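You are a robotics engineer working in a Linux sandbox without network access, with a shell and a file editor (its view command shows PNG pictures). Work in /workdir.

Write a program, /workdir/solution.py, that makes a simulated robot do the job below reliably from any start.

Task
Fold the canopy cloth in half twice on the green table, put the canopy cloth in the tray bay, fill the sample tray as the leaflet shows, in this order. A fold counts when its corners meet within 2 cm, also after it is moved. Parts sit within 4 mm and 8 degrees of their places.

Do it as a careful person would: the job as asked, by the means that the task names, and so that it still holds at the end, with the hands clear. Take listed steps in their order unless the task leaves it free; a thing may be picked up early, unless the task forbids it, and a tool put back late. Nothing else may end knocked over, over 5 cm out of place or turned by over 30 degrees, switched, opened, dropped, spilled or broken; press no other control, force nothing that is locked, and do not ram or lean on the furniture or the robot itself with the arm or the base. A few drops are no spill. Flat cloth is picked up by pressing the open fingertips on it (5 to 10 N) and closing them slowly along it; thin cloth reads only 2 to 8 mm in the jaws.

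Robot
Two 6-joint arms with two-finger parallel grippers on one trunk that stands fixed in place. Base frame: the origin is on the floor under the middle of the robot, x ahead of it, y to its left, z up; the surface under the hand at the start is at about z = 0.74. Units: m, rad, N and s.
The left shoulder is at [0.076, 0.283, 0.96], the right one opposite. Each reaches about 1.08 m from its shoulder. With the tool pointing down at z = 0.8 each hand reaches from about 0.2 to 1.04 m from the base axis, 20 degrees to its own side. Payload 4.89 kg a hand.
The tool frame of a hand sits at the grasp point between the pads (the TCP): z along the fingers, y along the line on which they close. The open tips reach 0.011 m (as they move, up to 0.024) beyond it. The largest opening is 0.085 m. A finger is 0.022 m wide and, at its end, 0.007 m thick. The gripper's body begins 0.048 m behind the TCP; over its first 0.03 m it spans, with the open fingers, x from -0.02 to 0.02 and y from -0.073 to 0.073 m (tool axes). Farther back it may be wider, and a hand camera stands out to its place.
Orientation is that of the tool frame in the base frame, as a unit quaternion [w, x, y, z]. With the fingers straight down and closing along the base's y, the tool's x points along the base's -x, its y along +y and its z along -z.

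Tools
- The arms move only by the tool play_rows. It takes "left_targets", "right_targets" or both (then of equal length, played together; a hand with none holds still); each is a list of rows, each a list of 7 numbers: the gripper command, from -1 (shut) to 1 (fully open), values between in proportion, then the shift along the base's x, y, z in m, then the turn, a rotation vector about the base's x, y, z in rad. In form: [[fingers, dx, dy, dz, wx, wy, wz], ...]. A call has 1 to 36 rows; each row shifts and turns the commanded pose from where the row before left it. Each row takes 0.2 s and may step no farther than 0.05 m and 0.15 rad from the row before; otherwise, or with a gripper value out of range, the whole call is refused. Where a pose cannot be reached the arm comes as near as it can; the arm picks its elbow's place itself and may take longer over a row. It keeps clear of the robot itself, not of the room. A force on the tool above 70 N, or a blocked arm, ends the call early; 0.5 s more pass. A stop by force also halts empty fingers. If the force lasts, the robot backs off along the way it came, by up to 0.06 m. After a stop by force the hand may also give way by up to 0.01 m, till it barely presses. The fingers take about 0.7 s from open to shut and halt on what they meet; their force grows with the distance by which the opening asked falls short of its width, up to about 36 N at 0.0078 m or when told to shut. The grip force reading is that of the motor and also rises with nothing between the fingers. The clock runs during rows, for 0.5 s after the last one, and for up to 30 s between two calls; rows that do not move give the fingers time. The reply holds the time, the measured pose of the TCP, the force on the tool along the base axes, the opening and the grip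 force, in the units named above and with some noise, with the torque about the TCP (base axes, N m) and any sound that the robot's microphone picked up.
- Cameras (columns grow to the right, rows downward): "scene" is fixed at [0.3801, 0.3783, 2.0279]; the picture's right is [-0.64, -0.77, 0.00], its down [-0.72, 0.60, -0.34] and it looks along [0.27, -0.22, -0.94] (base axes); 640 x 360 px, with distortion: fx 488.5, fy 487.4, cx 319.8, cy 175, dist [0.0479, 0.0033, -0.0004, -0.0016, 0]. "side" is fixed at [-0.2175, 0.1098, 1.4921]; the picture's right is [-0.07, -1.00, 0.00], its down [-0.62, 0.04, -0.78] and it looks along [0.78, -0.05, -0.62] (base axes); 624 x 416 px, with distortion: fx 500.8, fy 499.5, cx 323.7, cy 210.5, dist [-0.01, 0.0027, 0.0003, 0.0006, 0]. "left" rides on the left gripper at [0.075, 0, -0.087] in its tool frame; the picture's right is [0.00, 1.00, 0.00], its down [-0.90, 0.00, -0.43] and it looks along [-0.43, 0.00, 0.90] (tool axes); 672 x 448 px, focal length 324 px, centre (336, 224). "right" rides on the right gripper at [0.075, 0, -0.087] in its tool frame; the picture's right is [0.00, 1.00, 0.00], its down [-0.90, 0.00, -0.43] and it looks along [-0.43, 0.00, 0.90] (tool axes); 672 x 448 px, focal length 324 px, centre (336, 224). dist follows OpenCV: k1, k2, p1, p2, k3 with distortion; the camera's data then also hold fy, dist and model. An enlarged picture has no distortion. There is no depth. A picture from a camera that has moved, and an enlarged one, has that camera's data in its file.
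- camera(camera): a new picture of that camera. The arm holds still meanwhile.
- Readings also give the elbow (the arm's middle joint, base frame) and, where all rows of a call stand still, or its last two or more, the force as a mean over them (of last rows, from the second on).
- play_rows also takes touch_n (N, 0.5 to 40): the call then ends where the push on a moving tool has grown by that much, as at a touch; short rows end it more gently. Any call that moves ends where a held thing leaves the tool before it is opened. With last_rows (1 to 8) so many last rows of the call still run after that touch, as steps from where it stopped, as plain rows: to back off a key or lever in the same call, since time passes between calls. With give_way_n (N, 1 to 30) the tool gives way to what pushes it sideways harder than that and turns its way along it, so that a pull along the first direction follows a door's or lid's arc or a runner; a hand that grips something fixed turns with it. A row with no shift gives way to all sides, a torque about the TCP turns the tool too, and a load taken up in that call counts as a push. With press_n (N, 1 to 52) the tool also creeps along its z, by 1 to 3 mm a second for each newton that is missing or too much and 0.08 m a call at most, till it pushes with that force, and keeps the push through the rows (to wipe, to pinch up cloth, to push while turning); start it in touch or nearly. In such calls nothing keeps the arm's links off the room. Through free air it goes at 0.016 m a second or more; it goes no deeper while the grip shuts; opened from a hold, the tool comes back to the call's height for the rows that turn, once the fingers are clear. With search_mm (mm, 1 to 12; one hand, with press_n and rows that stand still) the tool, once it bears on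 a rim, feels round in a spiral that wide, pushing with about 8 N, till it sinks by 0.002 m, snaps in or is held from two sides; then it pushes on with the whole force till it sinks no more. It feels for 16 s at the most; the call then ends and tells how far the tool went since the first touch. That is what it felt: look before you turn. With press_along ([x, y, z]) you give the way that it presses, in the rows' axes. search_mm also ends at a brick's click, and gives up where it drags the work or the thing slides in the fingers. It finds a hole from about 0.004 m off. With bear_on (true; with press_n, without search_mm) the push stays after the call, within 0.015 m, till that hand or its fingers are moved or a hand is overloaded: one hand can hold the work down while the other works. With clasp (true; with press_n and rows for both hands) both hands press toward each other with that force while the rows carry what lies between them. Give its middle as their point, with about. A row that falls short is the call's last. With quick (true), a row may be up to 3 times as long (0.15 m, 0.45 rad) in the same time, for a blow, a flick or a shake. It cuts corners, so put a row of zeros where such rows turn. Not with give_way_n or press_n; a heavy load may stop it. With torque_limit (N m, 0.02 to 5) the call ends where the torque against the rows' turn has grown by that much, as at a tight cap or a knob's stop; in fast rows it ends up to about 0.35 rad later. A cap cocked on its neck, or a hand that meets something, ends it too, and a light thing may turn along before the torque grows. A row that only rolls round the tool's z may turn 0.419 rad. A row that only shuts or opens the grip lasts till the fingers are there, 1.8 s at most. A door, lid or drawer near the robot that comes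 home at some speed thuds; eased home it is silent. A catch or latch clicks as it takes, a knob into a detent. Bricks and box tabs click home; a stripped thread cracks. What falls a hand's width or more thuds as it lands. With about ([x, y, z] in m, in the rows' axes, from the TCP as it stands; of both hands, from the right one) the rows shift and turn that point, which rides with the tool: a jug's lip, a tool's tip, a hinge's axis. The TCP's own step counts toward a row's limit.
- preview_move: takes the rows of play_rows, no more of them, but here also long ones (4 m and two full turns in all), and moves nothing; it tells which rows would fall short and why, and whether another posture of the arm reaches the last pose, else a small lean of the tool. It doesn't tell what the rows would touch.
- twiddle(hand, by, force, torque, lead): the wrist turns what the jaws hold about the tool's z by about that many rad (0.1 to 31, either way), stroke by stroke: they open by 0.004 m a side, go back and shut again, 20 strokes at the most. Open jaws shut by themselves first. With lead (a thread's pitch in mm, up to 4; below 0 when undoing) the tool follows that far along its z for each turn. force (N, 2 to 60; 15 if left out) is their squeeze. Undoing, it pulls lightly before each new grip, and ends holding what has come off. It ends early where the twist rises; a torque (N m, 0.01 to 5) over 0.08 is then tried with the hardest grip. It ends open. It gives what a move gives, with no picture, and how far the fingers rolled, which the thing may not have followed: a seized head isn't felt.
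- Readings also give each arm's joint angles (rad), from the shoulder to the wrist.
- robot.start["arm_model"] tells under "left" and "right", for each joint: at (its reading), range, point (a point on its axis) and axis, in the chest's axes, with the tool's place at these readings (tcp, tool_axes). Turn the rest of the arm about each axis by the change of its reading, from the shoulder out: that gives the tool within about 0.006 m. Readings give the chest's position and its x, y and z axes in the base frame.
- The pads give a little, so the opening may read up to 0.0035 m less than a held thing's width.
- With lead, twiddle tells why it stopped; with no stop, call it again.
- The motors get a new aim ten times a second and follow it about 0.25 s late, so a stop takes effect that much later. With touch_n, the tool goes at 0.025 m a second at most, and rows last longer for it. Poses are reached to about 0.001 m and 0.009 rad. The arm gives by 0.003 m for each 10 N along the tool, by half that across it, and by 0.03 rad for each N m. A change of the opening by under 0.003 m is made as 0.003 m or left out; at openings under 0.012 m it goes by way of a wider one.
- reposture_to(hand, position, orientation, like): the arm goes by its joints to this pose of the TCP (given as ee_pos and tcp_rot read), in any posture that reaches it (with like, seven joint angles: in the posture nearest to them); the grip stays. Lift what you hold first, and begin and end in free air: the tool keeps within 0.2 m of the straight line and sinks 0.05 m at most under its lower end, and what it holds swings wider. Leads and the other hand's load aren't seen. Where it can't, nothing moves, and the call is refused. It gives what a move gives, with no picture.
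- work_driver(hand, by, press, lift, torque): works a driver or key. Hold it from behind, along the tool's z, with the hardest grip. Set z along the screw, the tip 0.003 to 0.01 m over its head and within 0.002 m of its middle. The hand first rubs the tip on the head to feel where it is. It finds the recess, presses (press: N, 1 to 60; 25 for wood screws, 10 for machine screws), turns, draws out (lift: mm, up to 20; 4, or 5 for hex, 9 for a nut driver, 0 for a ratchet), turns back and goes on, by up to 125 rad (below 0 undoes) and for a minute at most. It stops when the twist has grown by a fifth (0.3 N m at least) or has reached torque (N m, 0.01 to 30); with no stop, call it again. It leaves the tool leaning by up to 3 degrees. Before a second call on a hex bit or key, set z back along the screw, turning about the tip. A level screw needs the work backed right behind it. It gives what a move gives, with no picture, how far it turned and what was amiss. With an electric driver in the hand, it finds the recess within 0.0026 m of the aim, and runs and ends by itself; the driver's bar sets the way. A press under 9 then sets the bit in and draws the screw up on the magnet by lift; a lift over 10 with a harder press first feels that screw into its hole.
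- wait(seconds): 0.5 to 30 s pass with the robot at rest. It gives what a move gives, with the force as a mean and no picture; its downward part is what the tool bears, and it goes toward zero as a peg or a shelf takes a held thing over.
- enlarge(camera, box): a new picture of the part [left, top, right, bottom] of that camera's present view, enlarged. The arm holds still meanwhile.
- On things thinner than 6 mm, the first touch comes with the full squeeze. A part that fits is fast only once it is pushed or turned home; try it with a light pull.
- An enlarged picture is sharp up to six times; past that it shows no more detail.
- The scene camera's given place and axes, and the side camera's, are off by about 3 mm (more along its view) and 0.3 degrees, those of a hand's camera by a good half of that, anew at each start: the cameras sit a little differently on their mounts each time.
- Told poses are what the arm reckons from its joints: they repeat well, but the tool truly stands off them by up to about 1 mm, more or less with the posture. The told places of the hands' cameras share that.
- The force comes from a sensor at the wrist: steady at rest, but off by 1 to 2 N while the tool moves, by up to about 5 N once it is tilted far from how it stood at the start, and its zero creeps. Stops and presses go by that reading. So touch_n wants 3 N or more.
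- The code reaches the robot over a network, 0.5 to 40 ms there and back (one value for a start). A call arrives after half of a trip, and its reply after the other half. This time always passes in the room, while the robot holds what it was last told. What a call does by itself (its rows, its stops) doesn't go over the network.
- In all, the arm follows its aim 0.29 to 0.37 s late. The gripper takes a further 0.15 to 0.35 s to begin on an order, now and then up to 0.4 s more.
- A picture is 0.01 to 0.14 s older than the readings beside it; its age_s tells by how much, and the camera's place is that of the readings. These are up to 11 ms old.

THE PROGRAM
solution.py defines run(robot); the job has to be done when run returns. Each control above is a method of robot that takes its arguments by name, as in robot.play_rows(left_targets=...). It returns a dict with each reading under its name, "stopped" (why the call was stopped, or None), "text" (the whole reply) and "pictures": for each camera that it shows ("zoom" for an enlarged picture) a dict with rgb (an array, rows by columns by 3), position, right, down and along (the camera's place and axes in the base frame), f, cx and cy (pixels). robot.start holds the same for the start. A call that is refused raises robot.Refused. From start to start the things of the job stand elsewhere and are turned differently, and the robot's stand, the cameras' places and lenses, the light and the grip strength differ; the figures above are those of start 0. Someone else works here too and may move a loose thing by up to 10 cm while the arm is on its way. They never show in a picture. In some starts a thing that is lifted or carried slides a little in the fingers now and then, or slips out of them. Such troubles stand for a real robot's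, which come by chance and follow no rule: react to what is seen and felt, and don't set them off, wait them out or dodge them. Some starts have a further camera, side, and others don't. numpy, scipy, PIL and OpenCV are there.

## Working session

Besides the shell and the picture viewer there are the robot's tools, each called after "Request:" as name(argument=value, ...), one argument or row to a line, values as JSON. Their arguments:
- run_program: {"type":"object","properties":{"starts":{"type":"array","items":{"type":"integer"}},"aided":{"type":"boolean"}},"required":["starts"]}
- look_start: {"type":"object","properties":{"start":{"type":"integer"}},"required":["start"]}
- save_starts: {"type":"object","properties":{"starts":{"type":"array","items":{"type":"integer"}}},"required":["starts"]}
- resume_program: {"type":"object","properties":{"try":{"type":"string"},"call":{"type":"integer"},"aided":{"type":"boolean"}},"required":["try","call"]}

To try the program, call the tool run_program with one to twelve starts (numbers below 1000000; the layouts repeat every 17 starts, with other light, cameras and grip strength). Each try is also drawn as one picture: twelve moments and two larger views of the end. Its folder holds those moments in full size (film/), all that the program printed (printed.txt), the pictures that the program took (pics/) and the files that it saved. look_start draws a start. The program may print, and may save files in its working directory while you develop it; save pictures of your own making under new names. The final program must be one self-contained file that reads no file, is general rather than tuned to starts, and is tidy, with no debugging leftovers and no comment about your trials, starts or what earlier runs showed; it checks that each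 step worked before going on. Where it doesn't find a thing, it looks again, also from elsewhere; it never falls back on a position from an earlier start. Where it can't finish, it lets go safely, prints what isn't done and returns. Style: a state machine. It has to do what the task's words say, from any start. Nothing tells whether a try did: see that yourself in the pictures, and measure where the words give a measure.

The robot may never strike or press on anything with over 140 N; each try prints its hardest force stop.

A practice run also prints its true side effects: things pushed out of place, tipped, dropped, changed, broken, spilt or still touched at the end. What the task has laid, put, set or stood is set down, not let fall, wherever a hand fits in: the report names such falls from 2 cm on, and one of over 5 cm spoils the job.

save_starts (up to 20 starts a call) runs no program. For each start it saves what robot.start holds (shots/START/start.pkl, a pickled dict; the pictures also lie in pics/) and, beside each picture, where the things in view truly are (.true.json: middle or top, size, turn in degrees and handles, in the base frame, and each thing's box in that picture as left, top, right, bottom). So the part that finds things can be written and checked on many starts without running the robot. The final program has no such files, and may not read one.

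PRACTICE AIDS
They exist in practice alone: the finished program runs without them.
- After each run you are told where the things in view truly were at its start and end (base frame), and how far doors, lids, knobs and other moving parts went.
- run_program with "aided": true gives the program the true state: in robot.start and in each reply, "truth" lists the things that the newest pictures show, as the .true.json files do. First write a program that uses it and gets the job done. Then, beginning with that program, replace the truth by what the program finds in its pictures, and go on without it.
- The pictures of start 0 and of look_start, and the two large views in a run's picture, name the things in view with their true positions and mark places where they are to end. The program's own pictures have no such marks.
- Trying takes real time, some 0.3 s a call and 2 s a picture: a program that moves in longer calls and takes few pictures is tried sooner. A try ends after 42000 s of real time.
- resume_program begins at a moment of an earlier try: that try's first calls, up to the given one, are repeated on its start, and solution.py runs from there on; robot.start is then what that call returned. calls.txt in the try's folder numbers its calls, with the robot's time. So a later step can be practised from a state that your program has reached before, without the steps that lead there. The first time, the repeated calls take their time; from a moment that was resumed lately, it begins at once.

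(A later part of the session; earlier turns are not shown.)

```bash
cd /workdir; cat src/c_sheet.py
```

```text
# ---------------------------------------------------------------- seeing the cloth

SIDE = 0.28
STRIPE_INSETS = (0.022, 0.033)
STRIPE_WIDTH = 0.012
STRIPE_PITCH = 0.056


def strip_end(view, frame):
    """The frame moved onto the far right corner of the cloth, if the picture shows that near it."""
    edges = Edges.joined([Edges.line((0.0, -0.07), (0.0, -0.01), 0.003, 20), Edges.line((-0.01, 0.0), (-0.12, 0.0), 0.003, 30)])
    found, count = align(frame, view, [(edges, 1 - greenness(view.rgb), 0.3)], (0.025, 0.008), 0.003)
    return found if count >= 32 else frame


class Tip:
    """A point of the cloth's outline, its two edges, and how like one of its own corners it looks."""

    def __init__(self, xy, edges, likeness):
        self.xy, self.edges, self.likeness = xy, edges, likeness
        self.inward = unit(edges[0] + edges[1])
        self.angle = float(np.arccos(np.clip(edges[0] @ edges[1], -1, 1)))


class Sheet:
    """The cloth as one picture shows it, mapped onto the table."""

    def __init__(self, view, centre, reach, tray, height=0.003):
        self.grid = Grid(np.asarray(centre[:2]) - reach, np.asarray(centre[:2]) + reach, 0.001)
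        points = self.grid.points(height)
        self.rgb = view.sample(points)
        self.seen = ndimage.binary_erosion(view.shows(points)) & inside(points, TABLE + [0.0, 0.2])
        self.on_green = (points[..., 1] > FRONT + 0.003) & (tray.block().beside(points) > 0.008)
        red, green, blue = log_colours(self.rgb, 1.0).transpose(2, 0, 1)
        self.stripes = green - blue + 1.5 * (green - red)
        self.mask = self._cut_out(blue - green, blue - red)
        self.area = self.mask.sum() * self.grid.step ** 2
        self.found, self.open = self.area > 0.006, self.area > 0.84 * SIDE ** 2
        if self.found:
            rows, columns = np.nonzero(self.mask)
            self.middle = self.grid.place([columns.mean(), rows.mean()])
            self.whole = not (ndimage.binary_dilation(self.mask, iterations=3) & ~self.seen).any()
            self.outline = self._trace()
            self.depth = cv2.distanceTransform(self.mask.astype(np.uint8), cv2.DIST_L2, 5) * self.grid.step

    def _cut_out(self, blueness, depth):
        if not self.seen.any():
            return self.seen
        table = self.seen & (blueness < np.percentile(blueness[self.seen], 10) + 0.08)
        blueness, depth = blueness - np.median(blueness[table]), depth - np.median(depth[table])
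        sure = self.seen & (blueness > 0.55) & (depth > 0.5)
        likely = (sure | self.seen & self.on_green & (blueness > 0.4) & (depth > 0.22)).astype(np.uint8)
        labels, count = ndimage.label(cv2.morphologyEx(likely, cv2.MORPH_OPEN, np.ones((3, 3), np.uint8)))
        votes = np.bincount(labels[sure], minlength=count + 1)
        votes[0] = 0
        if votes.max() < 200:
            return np.zeros_like(sure)
        return ndimage.binary_fill_holes(labels == votes.argmax())

    def _trace(self):
        """The outline, counter-clockwise, a point to each millimetre."""
        contours, _ = cv2.findContours(self.mask.astype(np.uint8), cv2.RETR_EXTERNAL, cv2.CHAIN_APPROX_NONE)
        line = max(contours, key=len)
        line = line[::1 if cv2.contourArea(line, oriented=True) > 0 else -1, 0].astype(float)
        line = ndimage.gaussian_filter1d(line, 1.0, axis=0, mode="wrap")
        along = np.concatenate([[0], np.cumsum(np.linalg.norm(np.diff(line, axis=0), axis=1))])
        marks = np.arange(0, along[-1], 1.0)
        return self.grid.place(np.stack([np.interp(marks, along, line[:, k]) for k in (0, 1)], -1))

    def covers(self, xy):
        return self.grid.read(self.mask.astype(np.float32), xy)

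    def unmoved(self, view, nearest=FRONT):
        """Whether another picture shows hardly any of the table just within the outline, beyond that y."""
        inward = (np.roll(self.outline, -5, 0) - np.roll(self.outline, 5, 0)) @ [[0, 100], [-100, 0]]
        within = np.column_stack([self.outline + 0.01 * inward, np.full(len(inward), 0.004)])[None]
        seen = view.shows(within) & (self.outline[:, 1] > nearest)
        return (seen & (view.sample(within, greenness(view.rgb)) > 0.6)).sum() <= 0.12 * seen.sum()

    def corners(self):
        """Where four straight lines along its sides meet, counter-clockwise from the near left."""
        box = cv2.boxPoints(cv2.minAreaRect(self.outline.astype(np.float32))).astype(float)
        box = np.array(sorted(box, key=lambda corner: heading(corner - box.mean(0))))
        for _ in range(2):
            lines = []
            for a, b in zip(box, np.roll(box, -1, 0)):
                along, off = turned(self.outline - a, -heading(b - a)).T
                near = (np.abs(along / norm(b - a) - 0.5) < 0.42) & (off < 0.045)
                if near.sum() < 20:
                    return box
                lines.append(cv2.fitLine(self.outline[near].astype(np.float32), cv2.DIST_L1, 0, 1e-4, 1e-3).ravel())
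            normals = np.array([left_of(line[:2]) for line in lines])
            offsets = np.array([normal @ line[2:] for normal, line in zip(normals, lines)])
            box = np.array([np.linalg.lstsq(normals[[k - 1, k]], offsets[[k - 1, k]], rcond=None)[0] for k in range(4)])
        return box

    def sides(self):
        """The lengths of its near, right, far and left sides."""
        corners = self.corners()
        return np.linalg.norm(np.roll(corners, -1, 0) - corners, axis=1)

    def slant(self):
        """How far its sides are turned from those of the table."""
        a, b, c, d = self.corners()
        return heading(b + c - a - d + left_of(a + b - c - d))

    def measures(self, width, depth, slack):
        """Whether it is a rectangle of about this size."""
        return np.abs(self.sides() - [width, depth, width, depth]).max() < slack and self.area > 0.85 * width * depth

    def bluntness(self, k):
        """How far the outline falls short of a sharp corner at k, as it does where the layers' corners don't meet."""
        near = turned(self.outline - self.corners()[k], -self.slant() - k * np.pi / 2)
        near = near[np.argsort(np.linalg.norm(near, axis=1))[:100]]
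        return float(np.linalg.norm(near - near.min(0), axis=1).min())

    def _beyond_stripe(self, a, b):
        """How far each point of the outline lies beyond the last stripe along the side from a to b."""
        along, steps = unit(b - a), np.arange(-0.02, 0.11, 0.001)
        marks = np.arange(0.0, norm(b - a), 0.002)
        patch = a + marks[:, None, None] * along + steps[:, None] * left_of(along)
        stripes, within = self.grid.read(self.stripes, patch), self.grid.read(self.depth, patch) > 0.002
        ridges = (stripes[:, 11:-11] - np.maximum(stripes[:, 22:], stripes[:, :-22])) * (within[:, 22:] & within[:, :-22])
        waves = np.maximum(ridges, 0) ** 2 * np.interp(steps[11:-11], [0.04, 0.07], [1.0, 0.3])
        waves = ndimage.gaussian_filter1d(waves @ np.exp(2j * np.pi * (steps[11:-11] - 0.014) / STRIPE_PITCH), 4)
        turns = np.unwrap(np.angle(waves)) / (2 * np.pi)
        line = 0.014 + STRIPE_PITCH * (turns - np.round(np.median(turns)))
        return np.interp((self.outline - a) @ along, marks, line) - (self.outline - a) @ left_of(along)

    def _shortfalls(self):
        """The ways from each point of the outline to where the stripes put the near, right, far and left edges."""
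        corners = self.corners()
        ends = list(zip(corners, np.roll(corners, -1, 0)))
        beyond = [self._beyond_stripe(a, b) for a, b in ends]
        margins = [np.percentile(np.sort(out)[-250:], 75) for out in beyond]

        def doubt(k):
            """How unlikely it is that side k has the narrow margin and the opposite side the wide one."""
            missing = np.subtract(STRIPE_INSETS, [margins[k], margins[k - 2]])
            return np.sqrt(np.abs(missing) * np.where(missing < 0, 3, 1)).sum()

        return np.array([np.outer(np.maximum(STRIPE_INSETS[int(doubt(k) > doubt(k - 2))] - beyond[k], 0), left_of(unit(a - b)))
                         for k, (a, b) in enumerate(ends)])

    def lacks(self, k):
        """(point of the outline, way from it to the flat cloth's outline) at corner k, then along its two edges."""
        corners, ways = self.corners(), self._shortfalls()
        j = np.linalg.norm(ways[k] + ways[k - 1], axis=1).argmin()
        found = [(self.outline[j], ways[k, j] + ways[k - 1, j])]
        for share, (side, end) in itertools.product((0.1, 0.21, 0.32, 0.43), ((k, k - 3), (k - 1, k - 1))):
            j = np.linalg.norm(self.outline - corners[k] - share * (corners[end] - corners[k]), axis=1).argmin()
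            found.append((self.outline[j], ways[side, j]))
        return found

    def flaws(self):
        """How far each corner falls short of that of the cloth laid flat."""
        ways = self._shortfalls()
        return np.linalg.norm(ways + np.roll(ways, 1, 0), axis=-1).min(1)

    def skew(self):
        """By how much the diagonal from the near left corner is longer than the other."""
        a, b, c, d = (self.lacks(k)[0][0] for k in range(4))
        return norm(a - c) - norm(b - d)

    def stripe_offset(self, xy, way, band=0.01):
        """How far from xy, along way, the nearest stripe crosses."""
        steps = np.linspace(-STRIPE_PITCH, STRIPE_PITCH, 113)
        patch = xy + steps[:, None, None] * way + np.linspace(-band, band, 21)[None, :, None] * left_of(way)
        profile = self.grid.read(self.stripes, patch).mean(1) * np.hanning(len(steps))
        return float(np.angle(profile @ np.exp(2j * np.pi * steps / STRIPE_PITCH))) * STRIPE_PITCH / (2 * np.pi)

    def carried_to(self, other, turn):
        """The map of places on this sheet to those on the other, which is it after a slide and about this turn."""
        rows, columns = np.nonzero(self.mask[::6, ::6])
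        spots = self.grid.place(6 * np.column_stack([columns, rows])) - self.middle
        turn = max(turn + np.radians(np.arange(-45, 46, 5)),
                   key=lambda t: other.covers(other.middle + turned(spots, t)).mean() - 0.03 * abs(t - turn))
        return lambda xy: other.middle + turned(xy - self.middle, turn)

    def _angles(self, span):
        back, on = (np.roll(self.outline, k, 0) - self.outline for k in (span, -span))
        return np.arctan2(on[:, 0] * back[:, 1] - on[:, 1] * back[:, 0], (on * back).sum(1)) % (2 * np.pi)

    def tips(self):
        line = self.outline
        angle = np.minimum(self._angles(18), self._angles(45) + 0.1)
        sharpest = (angle == ndimage.minimum_filter1d(angle, 31, mode="wrap")) & (angle < 2.35)
        clear = ndimage.binary_erosion(self.seen, iterations=6).astype(np.float32)
        tips = []
        for k in np.nonzero(sharpest & (self.grid.read(clear, line) > 0.5))[0]:
            edges = [unit(line[(k + sense * 30) % len(line)] - line[(k + sense * 4) % len(line)]) for sense in (1, -1)]
            xy = line[k] - 0.001 * unit(edges[0] + edges[1])
            tips.append(Tip(xy, edges, self._corner_likeness(xy, edges)))
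        return tips

    def _corner_likeness(self, xy, edges):
        """At its own corners, the cloth's first stripes cross at set distances from both edges."""
        steps = np.arange(0.004, 0.047, 0.002)
        patch = xy + steps[:, None, None] * edges[0] + steps[None, :, None] * edges[1]
        inside = self.covers(patch) > 0.5
        if inside.mean() < 0.7:
            return 0.0
        seen = self.grid.read(self.stripes, patch)[inside]
        seen = unit(seen - seen.mean())
        insets = np.arange(0.014, 0.04, 0.0015)
        trust = np.exp(-0.5 * (np.abs(insets[:, None] + 0.001 - STRIPE_INSETS).min(1) / 0.007) ** 2)
        bands = np.clip((STRIPE_WIDTH / 2 - np.abs(steps - insets[:, None])) / 0.005 + 0.5, 0, 1)
        drawn = np.maximum(bands[:, None, :, None], bands[None, :, None, :])[:, :, inside]
        drawn = drawn - drawn.mean(-1, keepdims=True)
        match = drawn @ seen / (np.linalg.norm(drawn, axis=-1) + 1e-9)
        square = np.exp(-0.5 * (np.arcsin(np.clip(edges[0] @ edges[1], -1, 1)) / 0.45) ** 2)
        return float(max((match * trust * trust[:, None]).max(), 0) * square)
```

```bash
cd /workdir; sed -n 1,400p src/d_cloth.py
```

```text
# ---------------------------------------------------------------- handling the cloth

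PINCH = 0.036
DOWN = [0.0, 0.0, -1.0]


class Pinch:
    """A hand's pose on the cloth, which finger stays still (+1, -1 or 0 for neither) and its yaw for laying."""

    def __init__(self, pose, steady=0.0, lay_yaw=None):
        self.pose, self.steady, self.lay_yaw = pose, steady, lay_yaw

    def spot(self):
        return (self.pose.p + finger_length(PINCH) * self.pose.axes[:, 2])[:2]

    def shut(self):
        return self.pose.moved(at(self.steady * PINCH / 2 * left_of(toward(self.pose.yaw)), 0))


class ClothHands:
    """The ways in which the hands take, move and lay the cloth."""

    OPENING = PINCH

    def __init__(self, rig, tray):
        self.rig, self.tray = rig, tray

    def right_edge(self):
        """How far toward the tray the cloth is laid."""
        return min(self.tray.block().points()[:, 0].min() - 0.03, 0.1)

    def level(self, hand, xy, yaw, opening=PINCH, shift=0.0, without=()):
        """The pose with both fingertips down at xy, from which the hand can shift along its jaws, or None."""
        rig = self.rig
        way = toward(yaw) * np.sign(np.cos(yaw - rig.bearing(hand, at(xy, 0))))
        lean = np.zeros(2)
        for spot in (xy + shift * left_of(toward(yaw)), xy):
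            pose = rig.tipped(hand, at(spot, 0.004), yaw, lean, way, opening, most=0.85 - norm(lean))
            if pose is None:
                return None
            lean = pose.lean
        pose = pose.moved(at(unit(lean) * min(norm(lean), 0.3) * 0.012, 0.009 * np.sin(norm(lean)) - 0.004))
        return pose if rig.room(hand, pose, opening, without) > 0.002 else None

    def across(self, hand, xy, way):
        """The handiest yaw at which the jaws close along way."""
        bearing = self.rig.bearing(hand, at(xy, 0))
        return bearing + wrap(heading(way) + np.pi / 2 - bearing, np.pi)

    def hover(self, hand, pose, height):
        """The pose over the given one, leaning more if the reach asks for it."""
        tip = pose.p + finger_length(0.0) * pose.axes[:, 2] + height * UP
        return self.rig.tipped(hand, tip, pose.yaw, pose.lean) or pose.backed(height)

    def touch_down(self, poses):
        """Lowers each hand from just over its pose till it touches."""
        for hand, pose in poses.items():
            self.rig.go(hand, pose.moved(-0.008 * UP), touch_n=4)

    def work_jaws(self, grips, start, end, force):
        """Shuts or opens the fingers slowly while they press on the cloth."""
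        rig = self.rig
        openings = [start, *np.linspace(start, end, 1 + round(abs(end - start) / 0.0065)), end, end]
        rows = {}
        for hand, grip in grips.items():
            steady = grip.steady * left_of(toward(rig.pose(hand).yaw))
            rows[hand] = [rig.row(hand, at(steady * (before - after) / 2, 0), jaws=after)
                          for before, after in zip(openings, openings[1:])]
            rig.jaws[hand] = end
        if not rig.play(rows, press_n=force, press_along=DOWN):
            rig.set_jaws({hand: end for hand in grips})

    def approach(self, grips):
        self.rig.move({hand: [self.hover(hand, grip.pose, 0.14)] for hand, grip in grips.items()},
                      jaws={hand: self.OPENING for hand in grips})

    def come_down(self, poses):
        self.rig.move({hand: [pose.moved(0.04 * UP), pose.moved(0.014 * UP)] for hand, pose in poses.items()})
        self.touch_down(poses)

    def hold_down(self, hand):
        self.rig.play({hand: [self.rig.row(hand)] * 3}, press_n=8, press_along=DOWN, bear_on=True)

    def gather(self, grips):
        for hand, grip in grips.items():
            self.work_jaws({hand: grip}, self.OPENING, 0.0, 7.5)

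    def pinch(self, grips):
        """Pinches the cloth up from over it and lifts it a little; unless all hands hold it, they let go again."""
        rig = self.rig
        self.come_down({hand: grip.pose for hand, grip in grips.items()})
        self.gather(grips)
        rig.move({hand: [rig.pose(hand).moved(0.02 * UP)] for hand in grips}, speed=0.1)
        held = self.holding(grips)
        if len(held) < len(grips):
            self.unpinch(held)
            self.leave(grips)
        return len(held) == len(grips)

    def holds(self, hand):
        return self.rig.width(hand) > 0.0006

    def holding(self, grips):
        return {hand: grip for hand, grip in grips.items() if self.holds(hand)}

    def unpinch(self, grips, stroke=False):
        """Sets the pinched cloth down and opens each pinch out again; with stroke, on to the cloth's edge."""
        rig = self.rig
        for hand in grips:
            self.touch_down({hand: rig.pose(hand).moved(-rig.tip(hand)[2] * UP)})
        for hand, grip in grips.items():
            self.work_jaws({hand: grip}, 0.0, PINCH + 0.01, 4)
            outward = -grip.steady * left_of(toward(rig.pose(hand).yaw))
            if stroke and len(grips) > 1 and outward[0] * OUTWARD[hand] > 0.9:
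                rig.go(hand, rig.pose(hand).moved(at(0.032 * outward, 0)), speed=0.04, press_n=3, press_along=DOWN)
                if hand == "left":
                    self.hold_down(hand)

    def rise(self, hands, height):
        self.rig.insist({hand: [self.hover(hand, self.rig.pose(hand), z) for z in (0.03, height)] for hand in hands})

    def leave(self, hands):
        rig = self.rig
        if any(rig.jaws[hand] < 0.018 for hand in hands):
            rig.set_jaws({hand: max(rig.jaws[hand], PINCH) for hand in hands})
        self.rise(hands, 0.12)

    def slide(self, hand, sheet, opening, track):
        """Presses the open fingertips on the cloth's middle and takes it along a track of (xy, turn), if it can."""
        rig = self.rig
        track = [(sheet.middle, 0.0)] + track
        yaws = rig.bearing(hand, at(track[-1][0], 0)) - track[-1][1] / 2 + np.radians(np.arange(-75, 76, 15))

        def footing(k):
            soles = sheet.middle + np.outer([-1, 1], left_of(toward(yaws[k]))) * (opening / 2 + 0.003)
            return min(sheet.grid.read(sheet.depth, soles).min(), 0.025) - 0.001 * abs(k - 5)

        for k in sorted(range(len(yaws)), key=footing, reverse=True):
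            poses = [self.level(hand, xy, yaws[k] + turn, opening) for xy, turn in track]
            if all(poses):
                break
        else:
            return False
        rig.go(hand, self.hover(hand, poses[0], 0.1), poses[0].moved(0.03 * UP), jaws=opening)
        rig.go(hand, poses[0].moved(-0.008 * UP), touch_n=3)
        lift = (rig.pose(hand).p - poses[0].p)[2]
        rig.go(hand, *[pose.moved(lift * UP) for pose in poses[1:]], speed=0.07, turn=0.6, press_n=3, press_along=DOWN)
        self.rise([hand], 0.1)
        return True


class Smoother(ClothHands):
    """Opens and flattens edges and corners that are curled or turned over."""

    PATS = [(0.065, 0.012), (0.038, 0.012), (0.02, 0.028), (0.008, 0.008)]

    def _pat(self, hand, spots, way, travel, floor=0.0):
        """Presses the shut fingertips on these spots, going that far along way as they come down."""
        rig, yaw, poses = self.rig, self.across(hand, spots[0], way), []
        for xy in spots:
            over = rig.tipped(hand, at(xy - travel * way, floor + 0.022), yaw, most=0.8)
            pose = over and rig.tipped(hand, at(xy, floor), yaw, over.lean, most=0.2)
            if pose and min(rig.room(hand, p, without=["tray"] * (floor > 0)) for p in (over, pose)) > 0.002:
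                poses.append((over, pose))
        for k, (over, pose) in enumerate(poses):
            rig.go(hand, self.hover(hand, rig.pose(hand), 0.022) if k else self.hover(hand, over, 0.05), over, jaws=0.0)
            rig.go(hand, pose.moved(0.002 * UP), pose.moved(-0.004 * UP), touch_n=4)
        if poses:
            self.rise([hand], 0.07)

    def _sweep(self, xy, way, first, last, lean, force):
        """One fingertip holds the cloth down at xy while the jaws open along way; a lean lifts the other off it."""
        rig, hand = self.rig, "left"
        yaw = self.across(hand, xy, way)
        steady = -np.sign(way @ left_of(toward(yaw)))
        pose = self.level(hand, xy + first / 2 * way, yaw, first, steady * (first - last) / 2)
        openings = [opening for opening in np.arange(last, first + 0.009, -0.005).round(3)
                    if pose and rig.room(hand, pose.moved(at((opening - first) / 2 * way, 0)), opening) > 0.003]
        if openings:
            pose = Pose(pose.p, yaw, pose.lean + lean * way)
            rig.go(hand, self.hover(hand, pose, 0.05), pose.moved(0.018 * UP), jaws=first)
            self.touch_down({hand: pose})
            self.work_jaws({hand: Pinch(pose, steady)}, first, openings[0], force)
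            self.rise([hand], 0.05)

    @staticmethod
    def _corner(sheet, k):
        """A place on the outline at the corner that a fingertip covers, the way outward and what is lacking."""
        xy, lack = sheet.lacks(k)[0]
        aside = left_of(unit(lack))
        return xy + 0.014 * (unit(sheet.middle - xy) @ aside) * aside, unit(lack), norm(lack)

    def ease_out(self, sheet, k):
        """A corner that lacks little has mostly a pleat; one that lacks much is turned over."""
        if sheet.flaws()[k] < 0.014:
            self.stretch_out(sheet, k, PINCH)
        else:
            self.brush_out(sheet, k)

    def stretch_out(self, sheet, k, span=0.05):
        """Draws a pleat at the corner out."""
        xy, way, _ = self._corner(sheet, k)
        self._sweep(xy - (0.011 + span) * way, way, span, span + 0.02, 0.0, 10)

    def pat_out(self, sheet, k):
        """Flattens a corner that is curled up."""
        xy, way, lack = self._corner(sheet, k)
        self._pat("left", [xy - 0.015 * way, xy + (lack - 0.006) * way], way, 0.012)

    def brush_out(self, sheet, k):
        """Opens a corner that is turned over on top, and its edges."""
        hems = [(xy, unit(lack), norm(lack)) for xy, lack in sheet.lacks(k)[1:] if norm(lack) > 0.009]
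        for xy, way, lack in [self._corner(sheet, k)] + hems:
            length = max(2 * lack + 0.036, 0.068)
            self._sweep(xy + (lack - length) * way, way, 0.013, min(length, 0.08), 0.04, 7)

    def square_up(self, sheet, skew):
        """Draws the cloth out along the diagonal that is too short by skew."""
        rig = self.rig
        ends = sheet.corners()[[3, 1] if skew > 0 else [0, 2]]
        way = unit(ends[0] - ends[1])
        spots = {hand: xy + 0.06 * OUTWARD[hand] * way for hand, xy in zip(HANDS, ends)}
        poses = {hand: self.level(hand, xy, rig.bearing(hand, at(xy, 0))) for hand, xy in spots.items()}
        if all(poses.values()) and rig.apart(poses, PINCH) > 0.015:
            self.approach({hand: Pinch(pose) for hand, pose in poses.items()})
            self.come_down(poses)
            self.hold_down("right")
            pull = min(abs(skew) + 0.003, 0.022) * way
            rig.go("left", rig.pose("left").moved(at(pull, 0)), speed=0.012, press_n=5, press_along=DOWN)
            self.leave(HANDS)

    def pat_packet(self, sheet):
        """Flattens the end of the packet that was turned over, toward its free corners at the far right."""
        corner, end = sheet.corners()[2:]
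        self._pat("left", corner + turned(self.PATS, heading(end - corner)), left_of(unit(corner - end)), 0.008)

    def pat_in_bay(self, hand, sheet):
        """Flattens the free corners of the packet in the bay, at the near left."""
        (corner, end), tray, room = sheet.corners()[:2], self.tray, BAY_SIZE / 2 - 0.018
        spots = tray.frame.from_base([at(corner + xy, 0) for xy in turned(self.PATS[2:], heading(end - corner))])
        spots = [tray.place(np.clip(p[:2], BAY - room, BAY + room))[:2] for p in spots]
        self._pat(hand, spots, left_of(unit(corner - end)), 0.008, FLOOR)


class Spreader(ClothHands):
    """Opens the cloth out: both hands take the two likeliest corners, draw it taut and lay it."""

    FAR_EDGE = -0.03
    YAWS = ((90, 270), (180,))
    LIFT = [(-0.12, 0.32), (-0.22, 0.32)]
    TRAIL = [(-0.24, 0.33), (-0.22, 0.25), (-0.08, 0.06), (-0.04, 0.03)]
    # After so many lays that leave the cloth doubled, its layers are parted.
    PATIENCE = 5

    def __init__(self, rig, tray):
        super().__init__(rig, tray)
        self.forget()

    def forget(self):
        self.known, self.taken = [], []
        self.laid, self.slid, self.stalled = False, None, False
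        self.slides = self.misses = self.doubled = 0

    def unfold(self, sheet):
        """Starts anew on a cloth that lies folded along its near side, with its far corners bare."""
        self.forget()
        corners = sheet.corners()
        self.taken, self.known = list(corners[:2]), [(xy, 1.0) for xy in corners[2:]]

    def peel_next(self, corners):
        """Starts anew on a cloth whose own corners lie on each other at these places."""
        self.forget()
        self.known, self.doubled = [(xy, 1.2) for xy in corners], self.PATIENCE

    def advance(self, sheet):
        """One step toward a flat cloth; gives the place where the cloth then lies."""
        self.doubled = self.doubled + self.laid if sheet.area < 0.58 * SIDE ** 2 else 0
        self._recall(sheet)
        if self.doubled >= self.PATIENCE or self.tray.block().beside(sheet.middle) < 0.03:
            return self._fetch(sheet)
        pairs = self._pairs(sheet)
        for merit, a, b in pairs:
            if merit < pairs[0][0] - (0.15, 0.5, 9.0)[min(self.slides, 2)]:
                break
            grips = self._grips(sheet, a, b)
            if grips:
                self.stalled = sheet.open
                return self._take(grips, dict(zip(HANDS, (a, b))))
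        if pairs and self.slides < 2 and self._arrange(sheet, *pairs[0][1:]):
            return self.rig.tip("left")[:2]
        for tip in sorted(sheet.tips(), key=lambda t: -self._worth(t) - 3 * norm(t.xy - sheet.middle)):
            grip = self._grip("left", sheet, tip, 0.0)
            if grip:
                return self._take({"left": grip}, {"left": tip})
        return self._fetch(sheet)

    def _recall(self, sheet):
        """Brings what is known of the corners up to date: what trails behind a lay is nearly always one."""
        if self.slid:
            follow = self.slid[0].carried_to(sheet, self.slid[1])
            self.known = [(follow(xy), value) for xy, value in self.known]
            self.taken = [follow(xy) for xy in self.taken]
        if self.laid:
            free = [tip.xy for tip in sheet.tips() if all(norm(tip.xy - xy) > 0.09 for xy in self.taken)]
            if free:
                tail = max(free, key=lambda xy: min(norm(xy - held) for held in self.taken))
                depth = self.FAR_EDGE - tail[1]
                self.known += [(xy, 0.85 if xy is tail else 0.3 + 0.45 * ((self.FAR_EDGE - xy[1]) / depth) ** 4)
                               for xy in free if xy is tail or xy[1] < self.FAR_EDGE - 0.6 * depth]
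        self.slid, self.laid = None, False

    def _worth(self, tip):
        """How likely the tip is one of the cloth's own corners."""
        near = [(norm(xy - tip.xy), value) for xy, value in self.known if norm(xy - tip.xy) < 0.045]
        prior = min(near)[1] if near else np.interp(tip.angle, [0.9, 1.7, 2.3], [0.4, 0.15, 0.0])
        return float(max(prior, np.interp(tip.likeness, [0.4, 0.8], [0, 1]))) + 0.15 * tip.likeness

    def _pairs(self, sheet):
        """(merit, left tip, right tip), the best first."""
        found = []
        tips = sheet.tips()
        for a in tips:
            for b in tips:
                line = b.xy - a.xy
                aside = unit(left_of(line)) @ (a.xy - sheet.middle)
                if norm(line) < 0.15 or aside < -0.015:
                    continue
                diagonal = norm(line) > np.interp(aside, [0.0, 0.03, 0.06], [0.2, 0.265, SIDE + 0.007])
                merit = self._worth(a) + self._worth(b) + 3 * min(norm(line), 0.26) - 0.06 * abs(heading(line))
                merit -= 0.7 * diagonal
                if self.taken and all(min(norm(tip.xy - xy) for xy in self.taken) < 0.05 for tip in (a, b)):
                    merit -= 0.1 if sheet.open and not self.stalled else 0.9
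                found.append((merit, a, b))
        return sorted(found, key=lambda pair: -pair[0])

    def _lay_spot(self, hand, yaw):
        """Where the hand lays its corner down when it stands at this yaw."""
        slant = abs(np.sin(yaw))
        x = self.right_edge() - np.interp(slant, [0.0, 0.7, 1.0], [0.025, 0.04, 0.07])
        y = self.FAR_EDGE - np.interp(slant, [0.0, 0.7, 1.0], [0.032, 0.028, 0.012])
        return np.array([x - 0.19 * (hand == "left"), y])

    def _lay_yaws(self, hand):
        """Jaws along the held edge leave it smoothest; they turn from there only as the reach asks for it."""
        for yaws in self.YAWS:
            good = [yaw for yaw in np.radians(yaws) if self.level(hand, self._lay_spot(hand, yaw), yaw)]
            if good:
                return good
        return []

    def _grip(self, hand, sheet, tip, slant):
        """The pinch nearest to the tip that has both fingertips on the cloth, or None."""
        spots = Grid(tip.xy - 0.06, tip.xy + 0.06, 0.002).points()[..., :2].reshape(-1, 2)
        turn = slant + wrap(heading(tip.inward) - heading([-OUTWARD[hand], -1.0]) - slant)
        options = []
        for lay_yaw in self._lay_yaws(hand):
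            for skew in np.radians([0, -15, 15, -30, 30, -45, 45]):
                yaw = lay_yaw + turn + skew
                soles = turned([(u, side * (PINCH / 2 + v)) for u in (-0.006, 0.006) for v in (0.0015, 0.0055)
                                for side in (-1, 1)], yaw)
                good = spots[sheet.grid.read(sheet.depth, spots[:, None] + soles).min(1) >= 0.0035 + 0.004 * self.misses]
                roll = wrap(lay_yaw - self.rig.bearing(hand, at(self._lay_spot(hand, lay_yaw), 0))) + turn + skew
                if len(good) and abs(roll) < Rig.ROLL:
                    xy = good[np.linalg.norm(good - tip.xy, axis=1).argmin()]
                    cost = norm(xy - tip.xy) + 0.02 * abs(skew) * tip.likeness + 0.002 * abs(roll)
                    options.append((cost, xy, yaw, lay_yaw))
        for _, xy, yaw, lay_yaw in sorted(options, key=lambda option: option[0]):
            steady = np.sign((xy - tip.xy) @ left_of(toward(yaw)))
            pose = self.level(hand, xy, yaw, shift=steady * PINCH / 2)
            if pose and xy[1] > FRONT + 0.02:
                return Pinch(pose, steady, lay_yaw)
        return None

    def _grips(self, sheet, a, b):
        slant = heading(b.xy - a.xy)
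        if abs(slant) > 1.1:
            return None
        grips = {hand: self._grip(hand, sheet, tip, slant) for hand, tip in zip(HANDS, (a, b))}
        return grips if all(grips.values()) and self._gap(grips) > 0.015 else None

    def _gap(self, grips):
        """The least gap between the arms, from these pinches till the cloth hangs before the robot."""
        rig = self.rig
        shut = {hand: grip.shut() for hand, grip in grips.items()}
        ends = self._paths(grips, self._slack_span(shut), self.LIFT)
        ways = {hand: [rig.unwound(hand, pose) for pose in (self.hover(hand, shut[hand], 0.14), ends[hand][0])] for hand in grips}
        return min(rig.apart({hand: grip.pose for hand, grip in grips.items()}, PINCH), rig.apart(shut),
                   *(rig.apart({hand: a.blend(b, s) for hand, (a, b) in ways.items()}) for s in np.linspace(0, 1, 6)))

    @staticmethod
    def _slack_span(poses):
        tips = [pose.p + finger_length(0.0) * pose.axes[:, 2] for pose in poses.values()]
        return max(norm(tips[0] - tips[-1]) - 0.01, 0.145)

    def _arrange(self, sheet, a, b):
        """Slides the cloth so that these tips lie where the hands can take them."""
        outline, edge = sheet.outline[::5] - sheet.middle, self.right_edge()
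```

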